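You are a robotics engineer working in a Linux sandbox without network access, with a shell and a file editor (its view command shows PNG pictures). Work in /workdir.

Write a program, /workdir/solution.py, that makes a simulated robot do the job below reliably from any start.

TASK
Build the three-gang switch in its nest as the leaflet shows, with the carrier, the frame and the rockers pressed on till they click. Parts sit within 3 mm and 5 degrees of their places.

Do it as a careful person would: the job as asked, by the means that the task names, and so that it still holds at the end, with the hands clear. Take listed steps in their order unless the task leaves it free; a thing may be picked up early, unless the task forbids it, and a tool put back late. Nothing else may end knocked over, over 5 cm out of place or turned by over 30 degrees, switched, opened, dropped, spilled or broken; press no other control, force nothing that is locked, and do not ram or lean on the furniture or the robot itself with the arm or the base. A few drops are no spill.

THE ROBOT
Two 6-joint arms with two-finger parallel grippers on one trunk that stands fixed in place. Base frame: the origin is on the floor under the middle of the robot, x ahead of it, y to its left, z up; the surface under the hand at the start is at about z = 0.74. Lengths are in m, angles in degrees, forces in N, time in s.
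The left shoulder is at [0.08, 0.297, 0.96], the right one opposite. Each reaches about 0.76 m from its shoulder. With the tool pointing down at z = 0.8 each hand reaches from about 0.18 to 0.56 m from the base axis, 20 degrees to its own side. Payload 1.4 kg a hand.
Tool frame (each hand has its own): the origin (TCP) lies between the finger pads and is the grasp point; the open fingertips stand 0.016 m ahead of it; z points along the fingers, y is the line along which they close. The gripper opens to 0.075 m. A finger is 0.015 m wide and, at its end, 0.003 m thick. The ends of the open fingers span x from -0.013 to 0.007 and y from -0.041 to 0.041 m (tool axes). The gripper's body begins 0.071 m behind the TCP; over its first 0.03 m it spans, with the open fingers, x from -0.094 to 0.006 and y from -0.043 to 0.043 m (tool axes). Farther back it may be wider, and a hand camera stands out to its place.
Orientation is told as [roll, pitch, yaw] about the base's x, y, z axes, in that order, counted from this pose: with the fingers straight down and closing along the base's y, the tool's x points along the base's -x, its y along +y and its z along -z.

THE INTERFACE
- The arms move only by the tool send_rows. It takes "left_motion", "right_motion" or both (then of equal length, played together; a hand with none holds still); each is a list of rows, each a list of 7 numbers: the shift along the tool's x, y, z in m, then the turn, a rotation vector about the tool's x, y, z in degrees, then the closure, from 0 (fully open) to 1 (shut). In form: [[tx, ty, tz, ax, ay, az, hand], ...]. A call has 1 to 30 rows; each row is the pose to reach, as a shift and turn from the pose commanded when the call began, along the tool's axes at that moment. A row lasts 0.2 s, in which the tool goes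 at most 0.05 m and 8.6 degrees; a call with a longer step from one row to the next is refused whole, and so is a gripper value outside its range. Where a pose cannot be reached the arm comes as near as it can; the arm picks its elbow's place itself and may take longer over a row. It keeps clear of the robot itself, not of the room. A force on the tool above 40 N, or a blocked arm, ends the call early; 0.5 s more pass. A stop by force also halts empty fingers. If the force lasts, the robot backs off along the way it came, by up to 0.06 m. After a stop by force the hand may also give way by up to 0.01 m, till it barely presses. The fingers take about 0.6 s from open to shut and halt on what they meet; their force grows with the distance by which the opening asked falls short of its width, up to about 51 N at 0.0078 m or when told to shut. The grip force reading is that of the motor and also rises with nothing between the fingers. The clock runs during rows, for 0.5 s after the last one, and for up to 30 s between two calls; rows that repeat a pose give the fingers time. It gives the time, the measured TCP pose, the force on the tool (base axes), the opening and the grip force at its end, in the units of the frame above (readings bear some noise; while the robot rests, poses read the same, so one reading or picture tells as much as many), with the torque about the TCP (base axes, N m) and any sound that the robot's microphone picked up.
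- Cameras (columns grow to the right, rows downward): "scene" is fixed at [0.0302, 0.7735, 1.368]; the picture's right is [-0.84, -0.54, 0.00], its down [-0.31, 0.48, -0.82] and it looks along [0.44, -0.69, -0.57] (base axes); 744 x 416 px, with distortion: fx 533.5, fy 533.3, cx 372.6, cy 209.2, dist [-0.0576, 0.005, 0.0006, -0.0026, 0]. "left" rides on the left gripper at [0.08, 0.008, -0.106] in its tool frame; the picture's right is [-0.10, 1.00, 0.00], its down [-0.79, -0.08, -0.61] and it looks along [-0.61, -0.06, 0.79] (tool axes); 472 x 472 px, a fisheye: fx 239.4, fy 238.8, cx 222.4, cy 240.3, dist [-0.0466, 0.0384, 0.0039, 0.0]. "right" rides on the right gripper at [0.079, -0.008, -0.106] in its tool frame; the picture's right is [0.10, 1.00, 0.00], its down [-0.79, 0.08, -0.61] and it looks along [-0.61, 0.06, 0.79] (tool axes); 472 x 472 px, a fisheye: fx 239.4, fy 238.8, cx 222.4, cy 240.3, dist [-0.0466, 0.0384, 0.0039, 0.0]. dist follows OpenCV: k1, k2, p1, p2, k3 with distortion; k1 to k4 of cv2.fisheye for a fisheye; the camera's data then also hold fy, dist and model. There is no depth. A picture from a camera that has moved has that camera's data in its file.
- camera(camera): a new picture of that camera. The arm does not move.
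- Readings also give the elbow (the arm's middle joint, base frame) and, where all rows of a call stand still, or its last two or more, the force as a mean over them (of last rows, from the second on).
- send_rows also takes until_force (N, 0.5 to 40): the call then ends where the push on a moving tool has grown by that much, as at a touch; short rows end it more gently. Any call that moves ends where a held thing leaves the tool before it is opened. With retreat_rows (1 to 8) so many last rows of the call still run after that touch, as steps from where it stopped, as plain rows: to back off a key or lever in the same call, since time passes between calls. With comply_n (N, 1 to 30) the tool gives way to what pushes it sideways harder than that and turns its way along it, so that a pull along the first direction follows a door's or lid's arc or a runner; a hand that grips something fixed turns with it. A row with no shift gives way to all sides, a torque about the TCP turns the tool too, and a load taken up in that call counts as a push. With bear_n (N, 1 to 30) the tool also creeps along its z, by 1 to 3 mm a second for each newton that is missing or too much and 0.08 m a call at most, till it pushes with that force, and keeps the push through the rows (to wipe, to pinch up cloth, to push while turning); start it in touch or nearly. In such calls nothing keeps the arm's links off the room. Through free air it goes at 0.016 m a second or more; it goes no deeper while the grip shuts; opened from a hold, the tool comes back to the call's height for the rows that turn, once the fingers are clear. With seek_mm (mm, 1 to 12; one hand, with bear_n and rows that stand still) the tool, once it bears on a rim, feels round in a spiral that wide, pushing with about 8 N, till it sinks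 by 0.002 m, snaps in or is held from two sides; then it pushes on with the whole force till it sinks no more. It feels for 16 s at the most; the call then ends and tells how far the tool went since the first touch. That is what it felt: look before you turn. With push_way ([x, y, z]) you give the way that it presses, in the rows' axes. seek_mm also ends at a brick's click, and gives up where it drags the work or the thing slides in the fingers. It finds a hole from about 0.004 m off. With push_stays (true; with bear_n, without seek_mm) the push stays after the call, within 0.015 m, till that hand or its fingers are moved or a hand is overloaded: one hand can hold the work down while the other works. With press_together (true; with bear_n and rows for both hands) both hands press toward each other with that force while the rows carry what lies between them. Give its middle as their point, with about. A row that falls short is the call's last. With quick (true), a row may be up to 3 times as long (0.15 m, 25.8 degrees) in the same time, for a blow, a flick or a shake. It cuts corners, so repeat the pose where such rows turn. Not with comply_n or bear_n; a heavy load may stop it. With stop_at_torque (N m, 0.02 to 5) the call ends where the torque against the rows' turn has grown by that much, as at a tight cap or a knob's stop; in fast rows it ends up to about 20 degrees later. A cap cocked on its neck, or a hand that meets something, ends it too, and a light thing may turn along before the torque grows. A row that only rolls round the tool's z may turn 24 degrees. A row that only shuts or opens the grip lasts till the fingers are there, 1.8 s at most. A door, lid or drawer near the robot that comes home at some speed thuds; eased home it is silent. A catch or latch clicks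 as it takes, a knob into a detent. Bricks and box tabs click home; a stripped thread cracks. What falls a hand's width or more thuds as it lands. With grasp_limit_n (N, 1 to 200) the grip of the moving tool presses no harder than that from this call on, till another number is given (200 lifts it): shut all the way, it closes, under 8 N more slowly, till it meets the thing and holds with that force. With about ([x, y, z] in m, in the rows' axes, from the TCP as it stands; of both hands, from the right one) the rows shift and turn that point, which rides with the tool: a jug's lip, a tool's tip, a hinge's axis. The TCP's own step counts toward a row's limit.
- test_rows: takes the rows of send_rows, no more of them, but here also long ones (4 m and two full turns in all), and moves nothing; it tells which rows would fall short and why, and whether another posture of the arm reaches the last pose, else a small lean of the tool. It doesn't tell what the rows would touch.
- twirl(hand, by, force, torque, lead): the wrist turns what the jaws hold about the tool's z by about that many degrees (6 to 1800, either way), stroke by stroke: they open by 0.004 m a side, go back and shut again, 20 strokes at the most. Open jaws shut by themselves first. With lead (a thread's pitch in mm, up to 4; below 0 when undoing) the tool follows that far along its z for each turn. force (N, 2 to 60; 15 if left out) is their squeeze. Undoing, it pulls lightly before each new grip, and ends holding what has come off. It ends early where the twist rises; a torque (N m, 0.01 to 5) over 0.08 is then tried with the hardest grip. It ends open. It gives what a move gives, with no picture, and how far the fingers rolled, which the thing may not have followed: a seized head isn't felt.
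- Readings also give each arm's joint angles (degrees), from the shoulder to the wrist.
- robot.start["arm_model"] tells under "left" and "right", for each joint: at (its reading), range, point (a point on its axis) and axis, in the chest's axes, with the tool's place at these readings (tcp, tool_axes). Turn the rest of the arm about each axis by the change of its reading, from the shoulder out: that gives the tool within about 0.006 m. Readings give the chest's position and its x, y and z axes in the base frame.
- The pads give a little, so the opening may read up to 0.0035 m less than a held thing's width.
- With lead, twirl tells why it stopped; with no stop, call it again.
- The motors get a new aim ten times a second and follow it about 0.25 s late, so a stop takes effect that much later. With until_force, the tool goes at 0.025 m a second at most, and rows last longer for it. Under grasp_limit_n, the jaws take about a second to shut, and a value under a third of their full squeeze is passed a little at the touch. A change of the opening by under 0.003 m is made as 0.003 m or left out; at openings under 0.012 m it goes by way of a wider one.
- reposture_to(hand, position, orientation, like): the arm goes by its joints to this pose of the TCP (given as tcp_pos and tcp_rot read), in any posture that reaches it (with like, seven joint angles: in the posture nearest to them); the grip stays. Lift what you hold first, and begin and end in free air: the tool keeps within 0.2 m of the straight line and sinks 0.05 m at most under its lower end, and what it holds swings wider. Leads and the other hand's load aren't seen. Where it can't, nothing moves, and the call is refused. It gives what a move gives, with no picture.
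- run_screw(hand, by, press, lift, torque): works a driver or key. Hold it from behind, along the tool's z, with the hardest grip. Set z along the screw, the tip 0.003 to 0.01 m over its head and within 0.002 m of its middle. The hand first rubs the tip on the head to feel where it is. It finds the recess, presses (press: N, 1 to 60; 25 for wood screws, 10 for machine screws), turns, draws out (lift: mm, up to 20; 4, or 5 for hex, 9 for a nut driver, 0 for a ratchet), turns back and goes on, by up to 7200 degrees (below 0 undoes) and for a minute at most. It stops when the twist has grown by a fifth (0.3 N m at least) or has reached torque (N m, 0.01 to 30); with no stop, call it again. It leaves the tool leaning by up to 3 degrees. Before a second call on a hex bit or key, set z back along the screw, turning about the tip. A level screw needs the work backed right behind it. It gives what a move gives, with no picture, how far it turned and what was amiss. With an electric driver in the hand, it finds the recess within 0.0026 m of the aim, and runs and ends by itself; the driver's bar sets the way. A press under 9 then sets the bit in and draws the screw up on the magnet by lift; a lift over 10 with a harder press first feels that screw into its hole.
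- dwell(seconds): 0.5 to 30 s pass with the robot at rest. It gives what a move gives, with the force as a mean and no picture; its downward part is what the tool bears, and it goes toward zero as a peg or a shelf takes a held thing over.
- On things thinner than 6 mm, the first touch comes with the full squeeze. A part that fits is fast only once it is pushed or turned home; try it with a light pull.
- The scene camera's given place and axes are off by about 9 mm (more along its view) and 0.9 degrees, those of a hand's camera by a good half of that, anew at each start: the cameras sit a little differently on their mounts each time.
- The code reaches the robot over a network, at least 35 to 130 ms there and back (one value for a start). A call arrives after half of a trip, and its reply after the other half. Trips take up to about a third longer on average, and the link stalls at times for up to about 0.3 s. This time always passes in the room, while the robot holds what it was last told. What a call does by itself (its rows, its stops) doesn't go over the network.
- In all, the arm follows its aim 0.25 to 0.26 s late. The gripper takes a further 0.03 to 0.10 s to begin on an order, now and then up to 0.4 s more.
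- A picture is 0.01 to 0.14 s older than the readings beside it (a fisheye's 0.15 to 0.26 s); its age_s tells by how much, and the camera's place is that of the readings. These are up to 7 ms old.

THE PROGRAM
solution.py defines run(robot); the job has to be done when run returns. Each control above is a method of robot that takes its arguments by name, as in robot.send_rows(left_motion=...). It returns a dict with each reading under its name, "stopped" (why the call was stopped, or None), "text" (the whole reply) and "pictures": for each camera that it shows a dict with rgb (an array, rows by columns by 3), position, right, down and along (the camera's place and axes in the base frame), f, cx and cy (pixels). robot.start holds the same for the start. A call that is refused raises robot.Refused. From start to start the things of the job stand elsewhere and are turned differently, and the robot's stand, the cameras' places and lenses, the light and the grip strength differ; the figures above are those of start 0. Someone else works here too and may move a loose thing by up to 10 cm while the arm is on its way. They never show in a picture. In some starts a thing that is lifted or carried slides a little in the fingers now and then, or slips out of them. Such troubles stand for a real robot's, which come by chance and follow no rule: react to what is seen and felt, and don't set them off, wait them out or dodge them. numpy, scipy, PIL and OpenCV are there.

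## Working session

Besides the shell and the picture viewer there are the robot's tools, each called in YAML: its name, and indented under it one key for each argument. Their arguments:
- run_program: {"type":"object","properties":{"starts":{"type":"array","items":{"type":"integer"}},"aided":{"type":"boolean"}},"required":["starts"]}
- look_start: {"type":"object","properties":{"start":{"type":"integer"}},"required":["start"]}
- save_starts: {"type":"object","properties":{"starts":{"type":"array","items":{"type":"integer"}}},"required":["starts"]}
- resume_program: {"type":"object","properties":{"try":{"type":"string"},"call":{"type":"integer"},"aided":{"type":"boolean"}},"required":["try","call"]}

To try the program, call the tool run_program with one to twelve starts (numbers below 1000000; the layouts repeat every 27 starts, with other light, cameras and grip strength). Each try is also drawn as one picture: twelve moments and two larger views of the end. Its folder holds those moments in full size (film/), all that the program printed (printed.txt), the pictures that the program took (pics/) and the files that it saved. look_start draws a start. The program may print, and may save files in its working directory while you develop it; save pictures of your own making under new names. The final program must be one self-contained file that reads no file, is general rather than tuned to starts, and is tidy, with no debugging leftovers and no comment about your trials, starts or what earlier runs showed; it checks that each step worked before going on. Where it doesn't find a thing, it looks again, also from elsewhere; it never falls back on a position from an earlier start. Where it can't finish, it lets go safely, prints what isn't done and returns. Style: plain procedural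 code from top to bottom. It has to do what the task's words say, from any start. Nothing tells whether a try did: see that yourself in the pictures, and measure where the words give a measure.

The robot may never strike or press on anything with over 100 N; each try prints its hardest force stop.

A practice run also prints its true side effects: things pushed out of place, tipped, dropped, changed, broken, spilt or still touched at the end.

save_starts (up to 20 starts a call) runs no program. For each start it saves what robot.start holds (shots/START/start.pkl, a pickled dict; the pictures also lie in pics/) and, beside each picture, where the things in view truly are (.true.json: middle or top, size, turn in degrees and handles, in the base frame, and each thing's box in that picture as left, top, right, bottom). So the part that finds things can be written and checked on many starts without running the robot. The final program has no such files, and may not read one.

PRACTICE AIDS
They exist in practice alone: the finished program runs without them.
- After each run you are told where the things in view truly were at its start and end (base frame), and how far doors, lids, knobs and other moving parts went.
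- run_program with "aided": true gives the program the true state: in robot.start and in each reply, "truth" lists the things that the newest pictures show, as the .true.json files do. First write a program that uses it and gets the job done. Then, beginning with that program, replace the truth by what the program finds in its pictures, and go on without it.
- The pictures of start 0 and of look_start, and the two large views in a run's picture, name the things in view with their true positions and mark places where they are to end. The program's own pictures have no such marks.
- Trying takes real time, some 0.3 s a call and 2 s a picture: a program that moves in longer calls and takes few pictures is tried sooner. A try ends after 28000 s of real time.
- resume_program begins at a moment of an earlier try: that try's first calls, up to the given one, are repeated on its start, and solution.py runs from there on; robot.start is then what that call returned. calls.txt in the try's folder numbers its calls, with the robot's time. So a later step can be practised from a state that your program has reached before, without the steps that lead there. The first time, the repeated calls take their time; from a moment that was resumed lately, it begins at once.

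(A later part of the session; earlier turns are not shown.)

```bash
cd /workdir; cat lib5.py; cat lib3.py
```

```text
from lib4 import *

# ---------------------------------------------------------------- the job


def search():
    """Look over the whole table again, each time from other places."""
    pics, S.searches = [], S.searches + 1
    for hand in HANDS:
        use(hand)
        pics += overview(hand, (0, 0.045, -0.045)[S.searches % 3] * SIDE[hand])
    survey(pics)
    note("SURVEY", [(kind, missing(kind, S.loose + S.fixtures)) for kind in COUNTS if missing(kind, S.loose + S.fixtures)])


def next_plan(kind, number):
    """A plan for a part of this kind that the hand which is to take it has just seen."""
    for part in [part for part in S.loose if part.kind == kind]:
        hand = hand_for(part.pose[:3, 3])
        for _ in HANDS:
            if not still_there(hand, part):
                S.loose = without(S.loose, part)
                return NO_PLAN
            plan = staging_plan(part, number, "off") if part.leans else plan_for(part, number)
            if np.isinf(plan.cost) or plan.hand == hand:
                break
            hand = plan.hand
        if np.isfinite(plan.cost):
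            return plan
    return NO_PLAN


def set_aside(hand):
    """Lay the held part on a free place, or else where it came from."""
    cost, place = place_for(S.held, np.eye(4), [(hand, inv(S.held.pose), S.held.width)])
    lay_down(hand, place if np.isfinite(cost) else S.held.taken_from)


def note_failure(plan):
    S.failed.append((plan.hand, plan.part.kind, grips_of(plan.part.kind).poses[plan.grip]))


def recover(kind, number):
    """Find a lost part on the table or on the nest, and bring it from there back to the mat."""
    part, S.losses = astray(kind), S.losses + 1
    if part.score < (0.55, 0.8, np.inf)[S.losses % 3]:
        search()
    if missing(kind, S.loose) and part.score > 0.55:
        plan = staging_plan(part, number, "off")
        note("PLAN", kind, number, show_plan(plan))
        if np.isinf(plan.cost):
            return
        if take(plan):
            lay_down(plan.hand, plan.place)
        else:
            note_failure(plan)


def make_fast(kind, number, clicks):
    """Check a part that has left the hand on its seat, and press it home if it needs that. Returns whether it is home."""
    for force in (32, 44, 0) if "press" in FITS[kind] else (8, 0):
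        height, views = height_over_seat(kind, number)
        note("RESULT", kind, number, "%.1f" % (height / MM), S.clicks - clicks)
        if "press" not in FITS[kind]:
            home = height < 2 * MM
        elif S.clicks > clicks:
            home = height < 0.9 * MM or np.isinf(height) or not force
        else:
            home = height < 0.6 * MM and not force
        if home:
            S.in_order = views
        if home or not force or np.isinf(height):
            return home
        press_home(kind, number, force)


def build_in(kind, number):
    """Bring a part of this kind onto its seat. Returns whether it sits there."""
    S.failed, S.doubted, S.detours, S.losses = [], [], 0, 0
    for _ in range(14):
        for _ in range(3):
            if missing(kind, S.loose):
                recover(kind, number)
        plan, clicks = next_plan(kind, number), S.clicks
        note("PLAN", kind, number, show_plan(plan))
        if np.isinf(plan.cost):
            continue
        S.detours += plan.way != "seat"
        if plan.way == "drag":
            drag(plan)
        elif not take(plan):
            note_failure(plan)
        elif plan.way != "seat":
            lay_down(plan.hand, plan.place)
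        else:
            checkpoint(f"held {kind}{number}")
            if put_on(plan.hand, plan.seat):
                let_go(plan.hand, S.nest @ plan.seat @ inv(S.held.pose))
            if holding(plan.hand):
                set_aside(plan.hand)
            elif make_fast(kind, number, clicks):
                return True
            note_failure(plan)
    return False


def press_again():
    """If a catch was heard to let go, press the parts that click till it has taken again."""
    catches = [(kind, number) for kind, number in S.built if "press" in FITS[kind]]
    for kind, number in reversed(catches):
        if S.clicks < len(catches) and (kind != "carrier" or len(catches) == 1):
            press_home(kind, number, 32)


def build():
    for kind in FITS:
        for number in (0, 2, 1)[:COUNTS[kind]]:
            if (kind, number) not in S.built:
                if not build_in(kind, number):
                    return
                S.built.append((kind, number))
                press_again()
                checkpoint(f"done {kind}{number}")


def run(robot):
    start_up(robot)
    pics = get_ready()
    if pics:
        survey(pics, untouched=True)
        pics.clear()
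        S.in_order = nest_views(HANDS[0])
        checkpoint("ready")
        build()
    for hand in HANDS:
        park(hand, OPEN)
    left = [f"{kind} {number + 1}" for kind in FITS for number in range(COUNTS[kind]) if (kind, number) not in S.built]
    print("Not built in: " + ", ".join(left) if left else "The switch is built.")
from lib2 import *

# ---------------------------------------------------------------- where the parts go
# seats: in the nest's frame. depth: how far a part sinks once it meets its rim. lead: the outline that meets
# the rim, and its height on the part. press: for a part that clicks, the fingers' opening to press it. All in mm.

FITS = {
    "bar": dict(seats=[(0, 17.95, -10)], depth=9.5, lead=(72, 9, 0.5)),
    "contact": dict(seats=[(x, 0.4, -10) for x in GANGS], depth=9.5, lead=(12, 20.4, 0.5)),
    "terminal": dict(seats=[(x, -17.35, -10) for x in GANGS], depth=9.5, lead=(14, 10, 0.5)),
    "lamp": dict(seats=[(44.45, 0.25, -10)], depth=9.5, lead=(8, 14, 0.5)),
    "carrier": dict(seats=[(0, 0, -4)], depth=4, lead=(104.6, 52.6, 0), press=35),
    "toggle": dict(seats=[(x, 0, -4) for x in GANGS], depth=5.8, lead=(19, 15, 12)),
    "frame": dict(seats=[(0, 0, 10.2)], depth=3.8, lead=(109.5, 57.5, 0), press=56),
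    "rocker": dict(seats=[(x, 0, 15.8) for x in GANGS], depth=6.2, lead=(24.4, 20.4, 0), press=14),
}
# Where a part may be gripped: a box of it, and the axes along which the fingers may close on that.
HOLDS = {
    "bar": [((0, 0, 1.6, 18, 12, 9), "yz"), ((0, 0, 1.6, 18, 72, 9), "x")] + [((x, 0, 1.6, 18, 12, 9), "y") for x in (-30, 30)],
    "contact": [((0, 0, 2, 18, 12, 13), "xy")],
    "terminal": [((0, 0, 1.5, 18, 14, 10), "xy")],
    "lamp": [((0, 0, 0.5, 16.5, 8, 14), "xy")],
    "carrier": [((0, 0, 0, 18, 109, 57), "y")],
    "toggle": [((0, 0, 17.4, 26, 24, 20), "xy")],
    "frame": [((0, 0, 3.4, 9, 118, 71.7), "y")] + [((0, y, 3.4, 9, 91, 12.95), "y") for y in (-29.375, 29.375)]
    + [((x, 0, 3.4, 9, 13.5, 45.8), "x") for x in (-52.25, 52.25)],
    "rocker": [((0, 0, 6, 12, 28.7, 44), "x"), ((0, 0, 0, 12, 29, 44), "y")],
}
# Openings into which the fingertips may hook.
HOOKS = {"carrier": [(x, 0, 12) for x in (-PITCH, PITCH)], "frame": [(x, y, 3.5) for x in (-33, 33) for y in (-10, 10)]}
LARGE = ("carrier", "frame")
UNFIT = {("contact", "y"): 4, ("bar", "x"): 2, ("bar", "z"): np.inf}
TIP, LOWER_TIP = np.array([0, 0, 0.016]), np.array([0.007, 0, 0.016])


def seat_of(kind, number):
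    return shift(*np.array(FITS[kind]["seats"][number]) * MM)


# ---------------------------------------------------------------- room for the hand

@functools.cache
def hand_points():
    """Points all over the shut hand, how they move as it opens, and the room that each should keep."""
    z, share, outside, side = np.meshgrid(np.r_[16:-4:-2.5, -4:-63:-6], np.linspace(0, 1, 5), (0, 1), (-1, 1))
    back, thick = np.interp(-z, [-16, 6, 51], [-8, -26, -97]), np.interp(-z, [-16, 6, 45], [3, 6.5, 22])
    fingers = np.stack([7 + share * (back - 7), side * outside * (thick + share * (3 - thick)), z], -1).reshape(-1, 3)
    body = list(itertools.product((-97, -45, 7), (-43, 0, 43), (-60, -100)))
    points = np.vstack([fingers * MM, np.array(body) * MM, CAMERA_BOX])
    ways = np.zeros_like(points)
    ways[:side.size, 1] = side.ravel() / 2
    return points, ways, np.clip(0.06 * (TIP[2] - points[:, 2]) - 0.5 * MM, 0, 2.5 * MM)


def clearance(poses, gaps, things):
    """For each tool pose, the least distance of the hand from the things, each a pose and its boxes."""
    points, ways, keep = hand_points()
    points = (points + ways * np.reshape(gaps, (-1, 1, 1))) @ poses[:, :3, :3].swapaxes(1, 2) + poses[:, None, :3, 3]
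    distance = np.full(points.shape[:2], 0.02)
    low = np.nonzero(points[..., 2] < TABLE + 0.07)
    for T, boxes in things:
        local = apply(inv(T), points[low])
        near = ((local > boxes.min((0, 1)) - 0.01) & (local < boxes.max((0, 1)) + 0.01)).all(1)
        at, local = (low[0][near], low[1][near]), local[near, None]
        distance[at] = np.minimum(distance[at], np.maximum(boxes[:, 0] - local, local - boxes[:, 1]).max(2).min(1))
    return (distance - keep).min(1)


def headroom(poses, gaps):
    """For each tool pose, the height of the hand's lowest point above the table."""
    points = np.vstack([np.array([(7, 3, 16), (-8, 3, 16), (-99, 24, -49)]) * MM, CAMERA_BOX])
    points[:, 1] = np.abs(points[:, 1])
    up = poses[..., 2, :3] * [1, 0, 1] - np.abs(poses[..., 2, :3]) * [0, 1, 0]
    return (up @ points.T).min(-1) + up[..., 1] * gaps / 2 + poses[..., 2, 3] - TABLE


def assembly(nest):
    return [(nest, NEST_BOXES)] + [(nest @ seat_of(kind, number), HULLS[kind]) for kind, number in S.built]


def without(parts, part):
    return [other for other in parts if other is not part]


def obstacles(part=None):
    return assembly(S.nest) + [(other.pose, HULLS[other.kind]) for other in without(S.loose + S.fixtures, part)]


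def strain(hand, poses):
    """How awkward the tool poses are for the arm; endless where it does not reach."""
    q, spare = inverse(hand, poses)
    margin = np.degrees(np.minimum(q - JOINT_LOW, JOINT_HIGH - q)).min(-1)
    room = body_room(poses)
    cost = 4 * MM / np.maximum(spare - 3 * MM, MM) + 3 / (np.abs(margin) + 2) + 4 * np.maximum(0, 1 - room / 0.018)
    return np.where((spare > 5 * MM) & (margin > 0) & (room > -5 * MM), cost, np.inf)


def tilt_of(poses):
    return np.degrees(np.arctan2(-poses[..., 2, 0], -poses[..., 2, 2]))


# ---------------------------------------------------------------- grips

@functools.cache
def grips_of(kind):
    """Tool poses in the part's frame, the widths that they grip, how poor a hold each gives, and how unfit for seating it is."""
    tools = np.array([aimed((0, 0, 0), 0, pitch) @ shift(*-TIP) for pitch in range(-177, 180, 3)])
    found = []
    for box, axes in HOLDS[kind]:
        low, high = spans([box])[0]
        for axis, flip in itertools.product(axes, FLIPS):
            face = shift(*(low + high) / 2) @ {"x": turn("z", 90), "y": np.eye(4), "z": turn("x", 90)}[axis] @ flip
            long, wide, tall = np.abs(face[:3, :3].T @ (high - low))
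            spots = np.mgrid[(MM - long) / 2:long / 2:MM, 0:1, (MM - tall) / 2:tall / 2:MM].reshape(3, -1).T
            along = np.linspace(-1, 1, 7 + 2 * int(long / 0.025)) * (long / 2 + 2 * MM)
            for u, v in itertools.product(along, np.arange(tall / 2 - 1.5 * MM, -tall / 2 - 4 * MM, -1.5 * MM)):
                x, _, behind = np.moveaxis((spots - (u, 0, v)) @ tools[:, :3, :3] * [1, 1, -1], -1, 0)
                touched = (behind > 0) & (behind < 0.025) & (x < 7 * MM) & (x > -7 * MM - 0.8 * behind)
                area = touched.sum(1) + 1e-9
                deep, middle = (touched * behind).sum(1) / area, apply(face, touched @ spots / area[:, None])
                cost = (45 / np.minimum(area, 110) + 2.5 * MM / np.clip(deep, MM, 4 * MM) + deep / 0.02
                        + norm(middle[:, :2], axis=1) / 0.03 + 4 * (wide > OPEN - 0.01))
                unfit = UNFIT.get((kind, axis), 0) + (middle[:, :2] @ face[:2, 0] / 0.01) ** 2
                good = (area > 22) & (deep > 1.5 * MM)
                found.append((face @ shift(u, 0, v) @ tools[good], np.full(good.sum(), wide), cost[good], unfit[good]))
    poses, widths, costs, unfit = (np.concatenate(column) for column in zip(*found))
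    return SimpleNamespace(poses=poses, widths=widths, costs=costs, unfit=unfit)


def tightness(room):
    return np.where(room > 0.5 * MM, (1.5 * MM / np.maximum(room, 0.5 * MM)) ** 2, np.inf)


def cheapest(costs, extra):
    """The least cost, with what extra adds to it for some indices, and its index."""
    order, best = np.argsort(costs), (np.inf, None)
    for first in range(0, min(np.isfinite(costs).sum(), 6000), 150):
        batch = order[first:first + 150]
        if costs[batch[0]] + 0.1 > best[0]:
            break
        totals = costs[batch] + extra(batch)
        best = min(best, (totals.min(), batch[totals.argmin()]), key=lambda found: found[0])
    return best


def opening(widths, skew=0):
    return np.minimum(widths + 0.011 + 0.03 * abs(np.sin(np.radians(skew))), OPEN)


def lying_costs(kind, T):
    """For each grip, how near the hand comes to the table with the part at T."""
    grips = grips_of(kind)
    return tightness(headroom(T @ grips.poses, opening(grips.widths)))


def skewed(part, skew):
    """The part's pose once fingers that close askew have turned it."""
    centre = centre_of(part.kind, part.pose)
    return shift(*centre) @ turn("z", skew) @ shift(*-centre) @ part.pose


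def taking(hand, part, skew=0):
    """The costs of all grips on a loose part: those quickly known, and a function for the rest."""
    grips, T = grips_of(part.kind), skewed(part, skew)
    tools, things = T @ grips.poses, obstacles(part) + [(part.pose, HULLS[part.kind])]

    def extra(some):
        gaps = opening(grips.widths[some], skew)
        room = np.minimum(clearance(tools[some], gaps, things), clearance(shift(z=0.012) @ tools[some], gaps, things))
        shut, low = (clearance(shift(z=z) @ tools[some], grips.widths[some] + 0.004, [(T, HULLS[part.kind])]) for z in (0, -5 * MM))
        return tightness(room) + np.where(shut > 0, np.maximum(0, -low / MM), np.inf)

    steep = np.maximum(0, np.abs(tilt_of(tools) - 10) - 25) / 25
    stretched = np.maximum(0, 10 * MM - inverse(hand, tools)[1]) / (2 * MM)
    straddles = norm((tools[:, :3, 3] + tools[:, :3, 2] * 0.012 - centre_of(part.kind, T))[:, :2], axis=1) * abs(skew) < 0.25
    level = np.where((np.abs(tools[:, 2, 1]) < 0.5) & straddles & (grips.widths < OPEN - 0.01 * bool(skew)), 0, np.inf)
    failed = sum(1.5 * ((grips.poses[:, :3, :3] * plan_grip[:3, :3]).sum((1, 2)) > 2.93)
                 for plan_hand, kind, plan_grip in S.failed if (plan_hand, kind) == (hand, part.kind))
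    awkward = strain(hand, tools) + steep + stretched + abs(skew) / 10
    return grips.costs + lying_costs(part.kind, T) + awkward + level + failed, extra


def seating(hand, kind, seat):
    """The same for putting the part on its seat."""
    grips = grips_of(kind)
    tools = seat @ shift(z=0.35 * FITS[kind]["depth"] * MM) @ grips.poses
    things = obstacles()
    costs = 2 * strain(hand, tools) + ((tilt_of(tools) - 12) / 17) ** 2 + tightness(headroom(tools, grips.widths))
    return costs + grips.unfit, lambda some: tightness(np.minimum(clearance(tools[some], grips.widths[some] - 0.002, things),
                                                                  clearance(tools[some], grips.widths[some] + 0.005, things)))


# ---------------------------------------------------------------- plans
# A plan names a part, a hand and its way: to the "seat", to a place on the "mat", there "off" another thing, or a "drag" nearer.

NO_PLAN = SimpleNamespace(cost=np.inf)
SKEWS = (0, 8, -8, 15, -15, 21, -21, 28, -28, 36, -36)


def better(*plans):
    return min(plans, key=lambda plan: plan.cost)


def direct_plan(part, number):
    """The best way to put the part on its seat with one grip."""
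    best = NO_PLAN
    for skew, hand in itertools.product(SKEWS, HANDS):
        if best.cost < 3 + abs(skew) / 10:
            break
        first, first_extra = taking(hand, part, skew)
        for flip in FLIPS if first.min() < best.cost else ():
            seat = seat_of(part.kind, number) @ flip
            then, then_extra = seating(hand, part.kind, S.nest @ seat)
            cost, grip = cheapest(np.where(first + then < best.cost, first + then, np.inf),
                                  lambda some: first_extra(some) + then_extra(some))
            best = better(best, SimpleNamespace(cost=cost, part=part, hand=hand, grip=grip, skew=skew, seat=seat, way="seat"))
    return best


def resting_costs(kind, rest):
    """For each grip, how well the hand can use it on the part when that lies like this."""
    level = np.abs((rest @ grips_of(kind).poses)[:, 2, 1]) < 0.5
    return np.where(level, lying_costs(kind, shift(z=TABLE) @ rest), np.inf)


@functools.cache
def layings(kind, index):
    """The slants, as poses in the part's frame, from which it falls into this way of lying; each with the costs of all grips."""
    rest, slants = rests_of(kind)[index], [(0, np.eye(4))]
    points = apply(rest, corners(HULLS[kind]).reshape(-1, 3))
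    weight, foot = centre_of(kind, rest), points[points[:, 2] < 0.1 * MM]
    for (axis, across), side in itertools.product((("x", 1), ("y", 0)), (-1, 1)) if kind not in LARGE + ("toggle",) else ():
        tipping = np.degrees(np.arctan2(np.abs(foot[:, across] - weight[across]).min(), weight[2]))
        slant = turn(axis, side * min(0.55 * tipping, 30))
        slants.append((0.7, inv(rest) @ shift(z=-apply(slant, points)[:, 2].min()) @ slant @ rest))
    found = []
    for (cost, slant), flip in itertools.product(slants, FLIPS[:1 + (index > 0)]):
        T = rest @ slant @ flip
        steep = np.maximum(0, np.abs(tilt_of(T @ grips_of(kind).poses) - 10) - 30) / 15
        found.append((slant @ flip, cost + steep ** 2 + resting_costs(kind, T) / 2 + 9 * (kind == "toggle" and index == 0)))
    return found


def next_grips(kind, number, now):
    """For this way of lying and the more upright ones, each hand's best grip to go on: to the seat, or more upright still."""
    found, rests = {}, rests_of(kind)
    for index, rest in sorted(enumerate(rests), key=lambda entry: -entry[1][2, 2]):
        if rest is now or rest[2, 2] > now[2, 2] + 0.1:
            usable = grips_of(kind).costs + resting_costs(kind, rest)
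            rightings = [usable + costs + 5 + min(options)[0] for other, options in found.items()
                         if rests[other][2, 2] > rest[2, 2] + 0.1 for _, costs in layings(kind, other)]
            found[index] = []
            for hand in HANDS:
                seatings = [seating(hand, kind, S.nest @ seat_of(kind, number) @ flip) for flip in FLIPS]
                options = [cheapest(costs + usable, extra) for costs, extra in seatings] + [(c.min(), c.argmin()) for c in rightings]
                cost, grip = min(options, key=lambda option: option[0])
                found[index].append((cost, hand, grip))
    return found


def distances(T, boxes, points):
    """How far each point is from the boxes at the pose T."""
    local = apply(inv(T), points)[:, None]
    return norm(np.maximum(0, np.maximum(boxes[:, 0] - local, local - boxes[:, 1])), axis=2).min(1)


def free_places(part, rest):
    """Poses on free mat, and what each costs for its lack of room and its distance from the nest."""
    spots, room = S.places[::10, ::10].reshape(-1, 3) * [1, 1, 0] + [0, 0, TABLE], S.room[::10, ::10].ravel()
    for T, boxes in obstacles(part):
        room = np.minimum(room, distances(T, boxes, spots + [0, 0, 0.01]))
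    room = room - norm(size_of(part.kind)) / 2
    good = (room > 0.015) & (spots[:, 0] > 0.3) & (spots[:, 0] < 0.6) & (np.abs(spots[:, 1]) < 0.48)
    centred = shift(*-centre_of(part.kind, rest)[:2]) @ rest
    places = np.tile([turn("z", yaw) @ centred for yaw in range(0, 360, 15)], (good.sum(), 1, 1))
    places[:, :3, 3] += np.repeat(spots[good], 24, axis=0)
    return places, np.repeat(0.02 / np.minimum(room, 0.05)[good] + norm(spots - S.nest[:3, 3], axis=1)[good], 24)


def place_for(part, rest, users):
    """The cheapest free place at which all these hands, tool poses and widths can be used: its cost and pose."""
    places, costs = free_places(part, rest)
    things = obstacles(part)
    for hand, tool, _ in users:
        costs = costs + strain(hand, places @ tool) + 0.004 / np.maximum(inverse(hand, places @ tool)[1], MM)
    cost, index = cheapest(costs, lambda some: sum(
        tightness(clearance(places[some] @ tool, opening(wide), things) / 4) for _, tool, wide in users))
    return cost, None if index is None else places[index]


def staging_plan(part, number, way="mat"):
    """The best way to lay the part down so that it can go on from there."""
    best, kind, now, grips = NO_PLAN, part.kind, rest_of(part), grips_of(part.kind)
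    choices = []
    for index, options in next_grips(kind, number, now).items():
        rest = rests_of(kind)[index]
        choices += [(cost + costs + 3 * (rest is not now), rest, slant, (hand, grips.poses[grip], grips.widths[grip]))
                    for cost, hand, grip in options if np.isfinite(cost)
                    for slant, costs in layings(kind, index)[:1 + (index > 0) if rest is now else None]]
    for skew, hand in itertools.product(SKEWS, HANDS):
        first, first_extra = taking(hand, part, skew)
        for then, rest, slant, next_user in sorted(choices, key=lambda choice: (first + choice[0]).min()):
            cost, grip = cheapest(np.where(first + then + 1.3 < best.cost, first + then, np.inf), first_extra)
            if cost + 1.3 < best.cost:
                more, place = place_for(part, rest, [(hand, slant @ grips.poses[grip], grips.widths[grip]), next_user])
                if cost + more < best.cost:
                    best = SimpleNamespace(cost=cost + more, part=part, hand=hand, grip=grip, skew=skew, place=place @ slant, way=way)
    return best


def dragged(T, hook, pull):
    """The poses through which a flat part slides when a point of it is pulled along."""
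    poses = [T]
    for _ in range(7):
        at = apply(poses[-1], hook)
        lever = (at - poses[-1][:3, 3])[:2]
        spin = (lever[0] * pull[1] - lever[1] * pull[0]) / 7 / (0.04 ** 2 + lever @ lever)
        poses.append(shift(*at + pull / 7) @ turn("z", np.degrees(spin)) @ shift(*-at) @ poses[-1])
    return poses


def drag_plan(part, number):
    """The best way to pull a far part nearer with the fingertips in one of its openings; they get steeper as they come."""
    best, things, hand = NO_PLAN, obstacles(part), min(HANDS, key=lambda hand: norm(part.pose[:3, 3] - arm_base(hand)))
    rim = MODELS[part.kind].points[::5]
    for hook, veer in itertools.product(np.array(HOOKS.get(part.kind, ())) * MM, range(-60, 61, 15)):
        at = apply(part.pose, hook)
        out = at - arm_base(hand)
        if norm(out[:2]) < 0.52 or part.pose[2, 2] < 0.998:
            continue
        heading = np.degrees(np.arctan2(out[1], out[0]))
        pull = apply(turn("z", heading + veer), [-0.075, 0, 0])
        tools = np.array([aimed(at + pull * share, heading, tilt) @ shift(*-LOWER_TIP)
                          for share in np.linspace(0, 1, 7) for tilt in range(21, 58, 2)])
        costs = strain(hand, tools) + tightness(headroom(tools, 0)) + tightness(clearance(tools, 0, things) / 2) + tilt_of(tools) / 50
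        costs, places = costs.reshape(7, -1), dragged(part.pose, hook, pull)
        swept = np.vstack([apply(T, rim) for T in places[1:]])
        cost = costs.min(1).max() + abs(veer) / 120 + sum(0.7 * inside(apply(inv(T), swept), boxes, margin).any()
                                                          for T, boxes in things for margin in (0, 0.004, 0.01))
        path = inv(part.pose) @ tools.reshape(7, -1, 4, 4)[range(7), costs.argmin(1)]
        best = better(best, SimpleNamespace(cost=cost, part=part, hand=hand, path=path, gap=0, place=places[-1], way="drag"))
    if np.isfinite(best.cost):
        now, part.pose = part.pose, best.place
        best.cost, part.pose = best.cost + min(direct_plan(part, number).cost, 8), now
    return best


def fetch_plan(part):
    """The best way to draw a part that offers no proper grip to a handier place, caught anyhow between the fingers."""
    best, things, centre = NO_PLAN, obstacles(part), centre_of(part.kind, part.pose)
    points = apply(part.pose, MODELS[part.kind].points)
    for hand, heading in itertools.product(HANDS, range(-90, 91, 6)):
        ground = shift(*centre[:2], TABLE) @ turn("z", heading)
        across = apply(inv(ground), points)[:, 1]
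        middle, gap = (across.max() + across.min()) / 2, np.ptp(across) + 0.014
        tools = np.array([ground @ aimed((tilt / 10 * MM, middle, (3 + tilt / 10) * MM), 0, tilt) @ shift(*-TIP)
                          for tilt in range(0, 58, 3)])
        costs = strain(hand, tools) + tightness(headroom(tools, gap)) + tightness(clearance(tools, gap, things)) + gap / 0.005
        tool = tools[costs.argmin()]
        for way in range(0, 360, 30) if np.isfinite(costs.min()) and gap < OPEN else ():
            pull = apply(turn("z", way), [0.1, 0, 0])
            path = np.array([shift(*pull * share) @ tool for share in np.linspace(0, 1, 8)])
            swept = np.vstack([points[::5] + pull * share for share in np.linspace(0.1, 1, 10)])
            cost = (costs.min() + strain(hand, path[-1]) + abs(norm((centre + pull - arm_base(hand))[:2]) - 0.42) / 0.05
                    + 12 * (clearance(path, gap, things).min() < 0)
                    + sum(inside(apply(inv(T), swept), boxes, margin).any() for T, boxes in things for margin in (0, 0.01, 0.02)))
            best = better(best, SimpleNamespace(cost=cost, part=part, hand=hand, path=inv(part.pose) @ path,
                                                gap=gap, place=shift(*pull) @ part.pose, way="drag"))
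    return best


def plan_for(part, number):
    direct = direct_plan(part, number)
    if direct.cost < 6:
        return direct
    detour = better(drag_plan(part, number), staging_plan(part, number))
    plan = detour if detour.cost + 2.5 * S.detours < direct.cost else direct
    return plan if np.isfinite(plan.cost) else fetch_plan(part)
```

```bash
cd /workdir; cat lib0.py
```

```text
import functools
import itertools
from types import SimpleNamespace

import cv2
import numpy as np
from numpy.linalg import inv, norm
from scipy.optimize import least_squares
from scipy.spatial.transform import Rotation

MM = 0.001
TABLE = 0.74
HANDS = ("left", "right")
SIDE = {"left": 1, "right": -1}
DOWN = np.diag([-1.0, 1.0, -1.0])
OPEN = 0.075

# What the program has found out so far; run() fills it.
S = SimpleNamespace()


# ---------------------------------------------------------------- poses

def pose(rot=np.eye(3), at=(0, 0, 0)):
    T = np.eye(4)
    T[:3, :3], T[:3, 3] = rot, at
    return T


def shift(x=0.0, y=0.0, z=0.0):
    return pose(at=(x, y, z))


def turn(axis, degrees):
    c, s = np.cos(np.radians(degrees)), np.sin(np.radians(degrees))
    i, j = {"x": (1, 2), "y": (2, 0), "z": (0, 1)}[axis]
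    T = np.eye(4)
    T[i, i], T[i, j], T[j, i], T[j, j] = c, -s, s, c
    return T


def twist(v):
    """The pose for a rotation vector (radians) followed by a shift."""
    return pose(cv2.Rodrigues(np.array(v[:3], float))[0], v[3:6])


def untwist(T):
    return np.r_[Rotation.from_matrix(T[:3, :3]).as_rotvec(), T[:3, 3]]


def apply(T, points):
    return np.asarray(points) @ T[:3, :3].T + T[:3, 3]


def angle(A, B):
    return np.degrees(np.arccos(np.clip((np.trace(A[:3, :3].T @ B[:3, :3]) - 1) / 2, -1, 1)))


def blend(A, B, share):
    return A @ twist(untwist(inv(A) @ B) * share)


def aimed(at, heading=0.0, tilt=0.0):
    """A tool pose whose fingers lean out by tilt towards heading."""
    return shift(*at) @ turn("z", heading) @ turn("y", -tilt) @ pose(DOWN)


def yaw_of(T):
    return np.degrees(np.arctan2(T[1, 0], T[0, 0]))


# ---------------------------------------------------------------- the arms

UPPER_ARM, FOREARM, ELBOW_BEND = 0.264, 0.2522, np.radians(13.76)
WRIST, HAND_LENGTH, HAND_OFFSET, SHOULDER_OFFSET = 0.074, 0.1665, 0.0437, 0.02
JOINT_LOW = np.radians([-140, -80, 10, -86, 6, -115])
JOINT_HIGH = np.radians([165, 114, 170, 86, 174, 115])
STICKING = np.radians([0.35, 0.85, 0.8, 0.5, 0.35, 0.45])
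ROCKING = STICKING * [1, 1, -1, 1, -1, 1]
# Balls that stand for the hand and the wrist, and for each the corner of the part of the robot's body that it must avoid.
HAND_BALLS = np.array([(x, side * y, z, radius) for side in (-1, 1) for x, y, z, radius in
                       ((-5, 33, -22, 39), (76, 7, -137, 34), (-76, 56, -68, 25))] + [(-44, 0, -166, 30)]) * MM
BODY = np.array([(0.151, 0.362, 0.86)] * 6 + [(0.151, 0.25, 1.2)])


def arm_base(hand):
    return np.array([0.06, 0.3 * SIDE[hand], 0.96])


def forward(hand, q):
    side, up = SIDE[hand], np.array([0, 0, 1.0])
    out = np.array([np.cos(q[0]), -side * np.sin(q[0]), 0])
    across = np.array([-out[1], out[0], 0])
    slope, pitch = q[1] + q[2] - ELBOW_BEND, np.pi - q[1] - q[2] - q[3]
    down, ahead = out * np.sin(pitch) - up * np.cos(pitch), out * np.cos(pitch) + up * np.sin(pitch)
    wrist = (arm_base(hand) + WRIST * down
             + out * (SHOULDER_OFFSET + UPPER_ARM * np.sin(q[1]) + FOREARM * np.sin(slope))
             + up * (UPPER_ARM * np.cos(q[1]) + FOREARM * np.cos(slope)))
    z = down * np.sin(q[4]) - side * across * np.cos(q[4])
    beside = across * np.sin(q[4]) + side * down * np.cos(q[4])
    x = -ahead * np.cos(q[5]) - side * beside * np.sin(q[5])
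    y = beside * np.cos(q[5]) - side * ahead * np.sin(q[5])
    return pose(np.column_stack([x, y, z]), wrist + HAND_OFFSET * x + HAND_LENGTH * z)


def inverse(hand, T):
    """Joint angles for one or many tool poses, and the length the arm has to spare."""
    side = SIDE[hand]
    x, y, z = T[..., :3, 0], T[..., :3, 1], T[..., :3, 2]
    wrist = T[..., :3, 3] - HAND_OFFSET * x - HAND_LENGTH * z - arm_base(hand)
    swing = np.arctan2(wrist[..., 1], wrist[..., 0])
    c, s = np.cos(swing), np.sin(swing)
    pitch = np.arctan2(z[..., 0] * c + z[..., 1] * s, -z[..., 2])
    lean = np.arcsin(np.clip(z[..., 1] * c - z[..., 0] * s, -1, 1))
    far = np.hypot(wrist[..., 0], wrist[..., 1]) - SHOULDER_OFFSET - WRIST * np.sin(pitch)
    high = wrist[..., 2] + WRIST * np.cos(pitch)
    span = np.hypot(far, high)
    bend = np.arccos(np.clip((span ** 2 - UPPER_ARM ** 2 - FOREARM ** 2) / (2 * UPPER_ARM * FOREARM), -1, 1))
    shoulder = np.arctan2(far, high) - np.arctan2(FOREARM * np.sin(bend), UPPER_ARM + FOREARM * np.cos(bend))
    ahead = np.stack([c * np.cos(pitch), s * np.cos(pitch), np.sin(pitch)], -1)
    roll = np.arctan2((y * ahead).sum(-1), -(x * ahead).sum(-1))
    elbow = bend + ELBOW_BEND
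    q = [-side * swing, shoulder, elbow, np.pi - pitch - shoulder - elbow, np.pi / 2 + side * lean, -side * roll]
    return np.stack(q, -1), UPPER_ARM + FOREARM - span


def body_room(T):
    """For one or many tool poses, how far the hand stays from the robot's body."""
    places = HAND_BALLS[:, :3] @ T[..., :3, :3].swapaxes(-1, -2) + T[..., None, :3, 3]
    outside = np.abs(places) - BODY
    return (norm(np.maximum(outside, 0), axis=-1) - HAND_BALLS[:, 3]).min(-1)


def reachable(hand, T, spare=0.006):
    q, left_over = inverse(hand, T)
    return (left_over > spare) & (q > JOINT_LOW).all(-1) & (q < JOINT_HIGH).all(-1) & (body_room(T) > 4 * spare - 0.016)


def drawn_in(hand, T, spare=0.005):
    """The pose, brought nearer till the arm has some length to spare: fully stretched, it feels false forces."""
    way = (arm_base(hand) - T[:3, 3]) * [1, 1, 0]
    for _ in range(4):
        T = shift(*way / norm(way) * max(0, spare - inverse(hand, T)[1])) @ T
    return T


def unbent(hand, T):
    """The pose, pitched and rolled about the TCP till the wrist's joints are within their ranges."""
    for _ in range(6):
        q = inverse(hand, T)[0]
        over = q - np.clip(q, JOINT_LOW - np.radians(1), JOINT_HIGH + np.radians(1))
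        if not over[3] and not over[5]:
            break
        pitch = cv2.Rodrigues(-0.6 * over[3] * np.array([SIDE[hand] * np.sin(q[0]), np.cos(q[0]), 0]))[0]
        T = pose(pitch @ T[:3, :3], T[:3, 3]) @ turn("z", SIDE[hand] * np.degrees(over[5]))
    return T


def weight_levers(q):
    """How hard gravity pulls on each joint, in shares of its pull on the stretched arm."""
    pitch = np.pi - q[1] - q[2] - q[3]
    hand = np.sin(pitch) * (0.4 + 0.6 * np.sin(q[4]))
    forearm = 0.8 * np.sin(q[1] + q[2] - ELBOW_BEND) + 0.2 * hand
    return np.array([0, 0.55 * np.sin(q[1]) + 0.45 * forearm, forearm, hand, -np.cos(pitch) * np.cos(q[4]), 0])


def true_pose(hand, q, errors=None):
    """Where the tool really is when the motors read q: offsets, sag and the tool's seat."""
    e = S.errors[hand] if errors is None else errors
    return forward(hand, q + e[:6] + e[6:12] * weight_levers(q)) @ twist(e[12:18])


def motor_pose(hand, T):
    """The pose that the motors read when the tool really is at T."""
    e = S.errors[hand]
    real = inverse(hand, T @ inv(twist(e[12:18])))[0]
    q = real - e[:6]
    return forward(hand, q - e[6:12] * weight_levers(q))


def reading(hand, reply=None):
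    reply = reply or S.reply
    rot = Rotation.from_euler("xyz", reply[hand + "_tcp_rot"], degrees=True).as_matrix()
    return pose(rot @ DOWN, reply[hand + "_tcp_pos"])


def where(hand):
    return true_pose(hand, inverse(hand, reading(hand))[0])


def width(hand):
    return S.reply[hand + "_width"]


def between(A, B, step=0.035, degrees=7.0):
    count = int(np.ceil(max(norm((B - A)[:3, 3]) / step, angle(A, B) / degrees, 1)))
    return [blend(A, B, (k + 1) / count) for k in range(count)]


def play(hand, poses, gap=None):
    """Send motor poses as rows and count the catches heard to take. Returns False if the call ended early or fell short."""
    if gap is not None:
        S.gap[hand] = gap
    closure = float(np.clip(1 - S.gap[hand] / OPEN, 0, 1))
    poses = [drawn_in(hand, unbent(hand, T), 3.4 * MM) for T in poses]
    poses = [T for A, B in zip([S.command[hand]] + poses, poses) for T in between(A, B, 0.046, 8.4)]
    for first in range(0, len(poses), 30):
        batch, back = poses[first:first + 30], inv(S.command[hand])
        steps = [untwist(back @ T) for T in batch]
        rows = [[*map(float, v[3:]), *map(float, np.degrees(v[:3])), closure] for v in steps]
        try:
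            S.reply = S.robot.send_rows(**{hand + "_motion": rows})
        except S.robot.Refused:
            return False
        S.command[hand] = batch[-1]
        heard = " ".join(line for line in S.reply["text"].splitlines() if line.startswith("heard"))
        S.clicks += heard.count("snap") + heard.count("click") - heard.count("pop")
        if S.reply["stopped"] or "out of reach" in S.reply["text"]:
            S.command[hand], S.rests[hand] = forward(hand, inverse(hand, reading(hand))[0] - S.droop[hand] / 2), 0
            return False
    return True


def easing(hand, T, rows=16):
    """Rows that rock the joints to and fro about T, ever less, which frees them of their friction."""
    q = inverse(hand, T)[0] - S.droop[hand]
    return [forward(hand, q + ROCKING * strength * (-1) ** k)
            for k, strength in enumerate(np.r_[np.linspace(1.9, 0.4, rows), 0])]


def swing(hand, A, B):
    """Motor poses from A to B with all joints turning evenly."""
    qa, qb = inverse(hand, A)[0], inverse(hand, B)[0]
    count = int(np.ceil(np.degrees(np.abs(qb - qa).max()) / 6)) + 1
    poses = [A]
    for k in range(count):
        poses += between(poses[-1], forward(hand, qa + (qb - qa) * (k + 1) / count), 0.045, 8.2)
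    return poses[1:]


def move(hand, T, gap=None):
    """Slowly and straight to the true pose T, and to rest there."""
    goal = motor_pose(hand, T)
    return play(hand, between(S.command[hand], goal, 0.008) + easing(hand, goal), gap)


def settle(hand, T, within, gap, narrow, lead):
    """Come to rest at the true pose T, as nearly as friction allows; within counts along the room's axes.

    Moving fingers may shake a joint loose, so the pose must also hold once they have gone from gap to narrow.
    lead is how far beyond T the hand is aimed; it is improved in place. A stretched arm rests at less certain heights.
    """
    stretched = inverse(hand, T)[1] < 0.013
    attempts, within, blocked = (14, within * np.array([1.4, 1, 1.8]), 0.02) if stretched else (6, within, 0.012)
    for attempt in range(attempts):
        for step in (lambda: move(hand, shift(*lead) @ T, gap), lambda: narrow == gap or play(hand, [S.command[hand]], narrow)):
            if not step():
                return False
            off = (where(hand) - T)[:3, 3]
            note("settle", attempt, r1(off / MM), "spare %.1f" % (inverse(hand, reading(hand))[1] / MM), "t %.0f" % S.reply["time_s"]) if attempt else None
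            if norm(off / within) > 1 + 1.2 * attempt / attempts:
                break
        else:
            return True
        if off[2] - lead[2] > blocked:
            return False
        lead -= off / (attempt + 2.5 + 2 * stretched)
    return norm(off / within) < 3 - stretched / 2


# ---------------------------------------------------------------- pictures

def project(pic, points):
    """Pixels of points given in the fisheye camera's frame."""
    k, off = pic["dist"], np.hypot(points[..., 0], points[..., 1]) + 1e-12
    t = np.arctan2(off, points[..., 2])
    t2 = t * t
    scale = t * (1 + t2 * (k[0] + t2 * (k[1] + t2 * (k[2] + t2 * k[3])))) / off
    return np.stack([pic["cx"] + pic["f"] * scale * points[..., 0],
                     pic["cy"] + pic["fy"] * scale * points[..., 1]], -1)


def rays(pic, pixels):
    k = pic["dist"]
    x, y = (pixels[..., 0] - pic["cx"]) / pic["f"], (pixels[..., 1] - pic["cy"]) / pic["fy"]
    off = np.hypot(x, y) + 1e-12
    grid = np.linspace(0, 1.6, 800)
    t = np.interp(off, grid * (1 + k[0] * grid ** 2 + k[1] * grid ** 4 + k[2] * grid ** 6 + k[3] * grid ** 8), grid)
    return np.stack([np.sin(t) * x / off, np.sin(t) * y / off, np.cos(t)], -1)


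def given_pose(pic):
    u, _, v = np.linalg.svd(np.column_stack([pic["right"], pic["down"], pic["along"]]))
    return pose(u @ v, pic["position"])


def camera_pose(pic):
    return true_pose(pic["hand"], pic["q"]) @ S.mount[pic["hand"]]


def prepare(pic, hand, gap):
    """Add to a picture the joint angles, the camera's true pose and the colour gradients."""
    pic = dict(pic, hand=hand, gap=gap)
    pic["q"] = inverse(hand, given_pose(pic) @ inv(S.given_mount[hand]))[0]
    pic["pose"] = camera_pose(pic)
    rgb = cv2.GaussianBlur(pic["rgb"].astype(np.float32), (0, 0), 0.6)
    tones = np.dstack([rgb.mean(2), 2 * (rgb[..., 0] - rgb[..., 1]), 1.5 * (rgb[..., 2] - rgb[..., 1])])
    pic["dx"], pic["dy"] = cv2.Scharr(tones, -1, 1, 0) / 32, cv2.Scharr(tones, -1, 0, 1) / 32
    return pic


def look(hand):
    return prepare(S.robot.camera(camera=hand)["pictures"][hand], hand, width(hand))


def in_view(pic, pixels, margin=4):
    size = np.array(pic["rgb"].shape[1::-1])
    return ((pixels > margin) & (pixels < size - 1 - margin)).all(-1) & (
        norm(pixels - [pic["cx"], pic["cy"]], axis=-1) < 1.02 * pic["f"] - margin)


def lookup(image, pixels):
    at = np.clip(np.rint(pixels).astype(int), 0, np.array(image.shape[1::-1]) - 1)
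    return image[at[..., 1], at[..., 0]]


# ---------------------------------------------------------------- edge models

def rectangle(x, y, z, length, depth, inside=0):
    """Four edges; inside is +1 where the inside is brighter, -1 where darker, 0 if either."""
    corners = [(x + a * length / 2, y + b * depth / 2, z) for a, b in ((-1, -1), (1, -1), (1, 1), (-1, 1))]
    return [(corners[k], corners[(k + 1) % 4], inside) for k in range(4)]


def circle(x, y, z, radius, inside=0):
    corners = [(x + 1.05 * radius * np.cos(a), y + 1.05 * radius * np.sin(a), z) for a in np.arange(10) * np.pi / 5]
    return [(corners[k], corners[(k + 1) % 10], inside) for k in range(10)]


def box_edges(x, y, low, high, length, depth):
    top, foot = rectangle(x, y, high, length, depth), rectangle(x, y, low, length, depth)
    return top + foot + [(a[0], b[0], 0) for a, b in zip(top, foot)]


def spans(boxes):
    """Lowest and highest corners of boxes given in mm as (x, y, low, high, length, depth)."""
    return np.array([[(x - length / 2, y - depth / 2, low), (x + length / 2, y + depth / 2, high)]
                     for x, y, low, high, length, depth in boxes], float).reshape(-1, 2, 3) * MM


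def edge_model(edges, boxes=(), step=1.5):
    """Points along edges, and the boxes that may hide them; from mm."""
    points, ways, signs = [np.zeros((0, 3))], [np.zeros((0, 3))], []
    for a, b, sign in edges:
        a, b = np.array(a, float), np.array(b, float)
        length = norm(b - a)
        count = max(1, round((length - 2) / step))
        share = 0.5 + ((np.arange(count) + 0.5) / count - 0.5) * max(length - 2, 0) / length
        points.append(a + share[:, None] * (b - a))
        ways.append(np.tile((b - a) / length, (count, 1)))
        signs += [sign] * count
    return SimpleNamespace(points=np.vstack(points) * MM, ways=np.vstack(ways), signs=np.array(signs, int),
                           faces=np.zeros((len(signs), 2, 3)), bevels=np.zeros(len(signs)), boxes=spans(boxes))


def picked(model, which):
    return SimpleNamespace(**{name: value if name == "boxes" else value[which] for name, value in vars(model).items()})


def joined(models):
    return SimpleNamespace(**{name: np.concatenate([getattr(m, name) for m in models]) for name in vars(models[0])})


def inside(points, boxes, margin=0.0):
    return ((points[..., None, :] > boxes[:, 0] - margin) & (points[..., None, :] < boxes[:, 1] + margin)).all(-1).any(-1)


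def solid(layers, marks=(), step=1.2):
    """The edge model of a body made of layers, each some boxes and the bevel of their outer edges."""
    body, models = spans([box for boxes, _ in layers for box in boxes]), [edge_model(marks, (), step)]
    for boxes, bevel in layers:
        for box in boxes:
            model = edge_model(box_edges(*box), [box], step)
            across = np.sign(model.points - model.boxes[0].mean(0))[:, None] * np.eye(3)
            model.faces = across[np.abs(model.ways) < 0.5].reshape(-1, 2, 3)
            filled = [inside(model.points + 1e-4 * (a * model.faces[:, 0] + b * model.faces[:, 1]), body)
                      for a, b in ((1, 1), (1, -1), (-1, 1))]
            outer = (np.abs(model.points) > np.abs(spans(boxes)).max((0, 1)) - 1e-6)[:, :2].any(1)
            model.bevels = bevel * MM * outer
            end = np.abs((model.points - model.boxes[0].mean(0)) * model.ways).sum(1) + model.bevels
            whole = end < np.abs((model.boxes[0, 1] - model.boxes[0, 0]) * model.ways).sum(1) / 2
            models.append(picked(model, ~np.any(filled, axis=0) & whole))
    return joined(models)


def outline(model, eye):
    """Where the edges show from this eye, bevels allowed for, and how sharp they look."""
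    facing = np.einsum("nij,nj->ni", model.faces, eye - model.points)
    crease = (facing > 0).all(1)
    first = np.where(crease, 0.5, (facing[:, 0] > 0) == (facing.sum(1) > 0))[:, None]
    cut = first * model.faces[:, 0] + (1 - first) * model.faces[:, 1]
    sharp = np.where(crease, 0.5 / (1 + (model.bevels / (0.6 * MM)) ** 2), 1.0)
    return model.points - cut * model.bevels[:, None], sharp


def hidden(points, eye, boxes):
    """Which points the boxes hide from the eye."""
    way = (eye - points + 1e-10)[:, None]
    a, b = (boxes[:, 0] + 2e-5 - points[:, None]) / way, (boxes[:, 1] - 2e-5 - points[:, None]) / way
    return (np.maximum(np.minimum(a, b).max(2), 0) < np.minimum(np.maximum(a, b).min(2), 1)).any(1)


def edge_pixels(pic, T, points, ways):
    """Pixels and outward normals of edge points; T takes them to the camera's frame."""
    pixels = project(pic, apply(T, points))
    along = project(pic, apply(T, points + ways * 1e-4)) - pixels
    along /= norm(along, axis=1, keepdims=True) + 1e-12
    return pixels, np.column_stack([along[:, 1], -along[:, 0]])


def match_edges(pic, T, model, reach, covered=None):
    """Find in the picture the edge nearest to each visible model point."""
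    points, sharp = outline(model, inv(T)[:3, 3])
    pixels, normals = edge_pixels(pic, T, points, model.ways)
    seen = in_view(pic, pixels) & ~hidden(model.points, inv(T)[:3, 3], model.boxes)
    if covered is not None:
        seen &= ~lookup(covered, pixels)
    pixels, normals, signs = pixels[seen], normals[seen], model.signs[seen, None]
    if not seen.any():
        return points[seen], pixels, normals, np.zeros(0), np.zeros(0)
    offsets = np.arange(-np.ceil(2.5 * reach + 1), np.ceil(2.5 * reach + 1) + 0.1, 0.5)
    at = (pixels[:, None] + offsets[:, None] * normals[:, None]).astype(np.float32)
    slope = (cv2.remap(pic["dx"], at, None, cv2.INTER_CUBIC) * normals[:, None, :1]
             + cv2.remap(pic["dy"], at, None, cv2.INTER_CUBIC) * normals[:, None, 1:])
    strength = np.where(signs == 0, norm(slope, axis=2), np.maximum(0, slope[..., 0] * signs))
    peaks = (strength[:, 1:-1] >= strength[:, :-2]) & (strength[:, 1:-1] > strength[:, 2:])
    merit = peaks * np.sqrt(strength[:, 1:-1]) * np.exp(-0.5 * (offsets[1:-1] / (1.5 * reach)) ** 2)
    row, k = np.arange(len(pixels)), merit.argmax(1) + 1
    before, peak, after = strength[row, k - 1], strength[row, k], strength[row, k + 1]
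    off = offsets[k] + np.clip(0.25 * (before - after) / np.minimum(before - 2 * peak + after, -1e-6), -0.5, 0.5)
    weights = (merit.max(1) > 0) * peak ** 2 / (peak ** 2 + 16) * np.exp(-0.5 * (off / reach) ** 2)
    return points[seen], pixels + normals * off[:, None], normals, weights * sharp[seen], sharp[seen]


def fit_edges(views, T, spread, reaches=(3, 2, 1.5, 1, 1, 0.7, 0.7), seat=np.eye(4)):
    """Move the pose T till the model's edges lie on those in the pictures.

    views holds (picture, camera pose, model, covered pixels). spread says how far T may be
    off about (degrees) and along (mm) its own axes; the model sits at seat in T.
    Returns the model's pose and the share of its edges found.
    """
    scale, v, score = np.r_[np.radians(spread[:3]), np.array(spread[3:]) * MM], np.zeros(6), 0.0
    for reach in reaches:
        normal, side, found = np.eye(6), v.copy(), np.zeros(2)
        for pic, camera, model, covered in views:
            start = inv(camera) @ T
            points, pixels, normals, weights, worth = match_edges(pic, start @ twist(v * scale) @ seat, model, reach, covered)
            misses = [((project(pic, apply(start @ twist((v + d) * scale) @ seat, points)) - pixels) * normals).sum(1)
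                      for d in np.vstack([np.zeros(6), np.eye(6) * 1e-3])]
            slopes = (np.array(misses[1:]) - misses[0]) / 1e-3
            normal += (slopes * weights) @ slopes.T
            side += (slopes * weights) @ misses[0]
            found += weights.sum(), worth.sum()
        v -= np.linalg.solve(normal, side)
        score = found[0] / max(found[1], 10)
    return T @ twist(v * scale) @ seat, score


def search_edges(pic, T, model, pixels_off, yaws=(0,), scales=(1,), covered=None):
    """The pose near T (model to camera) whose edges fit best, over shifts, turns and distances."""
    slope = cv2.GaussianBlur(np.dstack([pic["dx"][..., 0], pic["dy"][..., 0]]), (0, 0), 1.2)
    slope /= norm(slope, axis=2, keepdims=True) + 4
    if covered is not None:
        slope[covered] = 0
    pad = 2 * pixels_off + 1
    slope = np.pad(slope, ((pad, pad), (pad, pad), (0, 0)))
    seen = ~hidden(model.points, inv(T)[:3, 3], model.boxes)
    seen &= np.cumsum(seen) % max(1, seen.sum() // 200) == 0
    best = (-np.inf, T, np.zeros(2))
    for yaw, scale in itertools.product(yaws, scales):
        tried = T @ turn("z", yaw)
        tried[:3, 3] *= scale
        pixels, normals = edge_pixels(pic, tried, model.points[seen], model.ways[seen])
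        corners = np.clip(np.rint(pixels).astype(int) + pad - pixels_off, 0, np.array(slope.shape[1::-1]) - pad)
        votes = np.zeros((pad, pad), np.float32)
        for (u, v), normal, sign in zip(corners, normals.astype(np.float32), model.signs[seen]):
            vote = slope[v:v + pad, u:u + pad] @ normal
            votes += vote * sign if sign else 0.6 * np.abs(vote)
        if votes.max() > best[0]:
            best = (votes.max(), tried, np.array(np.unravel_index(votes.argmax(), votes.shape))[::-1] - pixels_off)
    _, T, off = best
    middle = project(pic, T[:3, 3])
    return twist(np.r_[np.cross(rays(pic, middle), rays(pic, middle + off)), 0, 0, 0]) @ T


# ---------------------------------------------------------------- the fingers

def finger_model(gap):
    """The fingers' outline as their own camera sees it, in the tool's frame."""
    edges = []
    for side in (-1, 1):
        for a, b in (((6.8, 2.6, 15), (6.8, 5.6, -2)), ((7, 6.3, -9), (7, 16.1, -33)),
                     ((-11, -0.1, 14), (-41.6, 1.55, -22)), ((7, -0.3, 16), (7, 2.7, 16))):
            edges.append((*[(x, side * (gap / MM / 2 + y), z) for x, y, z in (a, b)], 0))
    model = edge_model(edges, step=1.5)
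    return picked(model, np.repeat(np.arange(len(model.points)), np.where(model.points[:, 2] > 15.9 * MM, 4, 1)))


def fill(mask, pic, T, corners, value=1):
    """Paint the outline of a convex body with these corners."""
    pairs = np.array(list(itertools.combinations(range(len(corners)), 2)))
    share = np.linspace(0, 1, 5)[:, None, None]
    points = (corners[pairs[:, 0]] * share + corners[pairs[:, 1]] * (1 - share)).reshape(-1, 3)
    outline = cv2.convexHull(np.rint(project(pic, apply(T, points)) * 8).astype(np.int32))
    cv2.fillConvexPoly(mask, outline, value, cv2.LINE_8, 3)


def finger_pieces(gap):
    """Each finger as convex pieces, in the tool's frame."""
    levels = [(16, -6.5, 0, 2.5), (-6, -25, 0, 6.3), (-45, -60, 0, 22), (-62, -94, 0, 24)]
    return [np.array([(x, side * (gap / MM / 2 + y), z) for z, back, inner, outer in pair
                      for x, y in ((7, inner), (7, outer), (back, inner), (back, inner + 2.5))]) * MM
            for side in (-1, 1) for pair in zip(levels, levels[1:])]


def hand_mask(pic, margin=2):
    """The pixels that the hand itself covers."""
    mask, T = np.zeros(pic["rgb"].shape[:2], np.uint8), inv(S.mount[pic["hand"]])
    for piece in finger_pieces(pic["gap"]):
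        fill(mask, pic, T, piece)
    mask[int(project(pic, apply(T, [0.007, 0, -0.05]))[1]):] = 1
    return cv2.dilate(mask, np.ones((2 * margin + 1,) * 2, np.uint8)) > 0


def covered_in(pic):
    if "covered" not in pic:
        pic["covered"] = hand_mask(pic)
    return pic["covered"]


# ---------------------------------------------------------------- the nest
# Its frame: origin in the middle of the housing's top, x along it towards the lamp, y towards the bar.

PITCH = 30
FIXTURE_EDGES = [edge for a in (-1, 1) for edge in rectangle(a * 57.5, 0, -6.6, 9.5, 29.6, 1) + [
    edge for b in (-1, 1) for edge in rectangle(a * 34, b * 31.45, -6.6, 21.7, 9.7, 1)
    + circle(a * 66.8, b * 37.8, -13.3, 4.1, 1)]]
HOUSING_EDGES = (rectangle(0, 0, 0, 104, 52, 1) + rectangle(0, 17.95, 0, 72.3, 9.1, -1)
                 + rectangle(44.45, 0.25, 0, 8.4, 14.4, -1)
                 + [edge for x in (-PITCH, 0, PITCH) for edge in
                    rectangle(x, 0.4, 0, 12.4, 20.55, -1) + rectangle(x, -17.35, 0, 14.4, 10.1, -1)])
HOUSING_BOX = (0, 0, -14, 0, 104, 52)
EMPTY_NEST = edge_model(FIXTURE_EDGES + HOUSING_EDGES, [HOUSING_BOX], 2)


def start_up(robot):
    S.robot, S.reply = robot, robot.start
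    S.command = {hand: reading(hand) for hand in HANDS}
    S.loose, S.built, S.fixtures, S.failed, S.held, S.working = [], [], [], [], None, None
    S.droop = {hand: np.zeros(6) for hand in HANDS}
    S.gap = {hand: OPEN for hand in HANDS}
    S.rests = {hand: 30 for hand in HANDS}
    S.errors = {hand: np.zeros(18) for hand in HANDS}
    S.gains, S.given_mount, S.mount, S.sightings, S.nest, S.clicks = {}, {}, {}, [], None, 0
    S.detours, S.searches, S.losses, S.in_order, S.doubted = 0, 0, 0, [], []
    for hand in HANDS:
        model = robot.start["arm_model"][hand]
        u, _, v = np.linalg.svd(np.array(model["tool_axes"]).T)
        tool = pose(u @ v, robot.start[hand + "_tcp_pos"])
        S.given_mount[hand] = S.mount[hand] = inv(tool) @ given_pose(robot.start["pictures"][hand])


def fit_mount(hand, pics):
    """Where the camera really sits on the hand, from the fingers' outline at several openings."""
    views = [(pic, np.eye(4), finger_model(pic["gap"]), None) for pic in pics]
    by_hue = [(dict(pic, dx=pic["dx"][..., [1, 1]], dy=pic["dy"][..., [1, 1]]), *rest) for pic, *rest in views]
    given, spread, best = inv(S.given_mount[hand]), (0.4, 0.4, 0.4, 10, 10, 10), (0, None)
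    for along, (pic, _, model, _) in itertools.product(np.arange(-0.018, 0.013, 0.006), by_hue[::2]):
        T = pose(given[:3, :3], search_edges(pic, shift(z=along) @ given, model, 26)[:3, 3])
        best = max(best, fit_edges(by_hue, T, spread, (4, 3, 3, 2, 2, 1.5))[::-1], key=lambda found: found[0])
    T, score = fit_edges(views, best[1], spread, (1.5, 1, 1, 0.7, 0.7))
    return score, inv(T)
```

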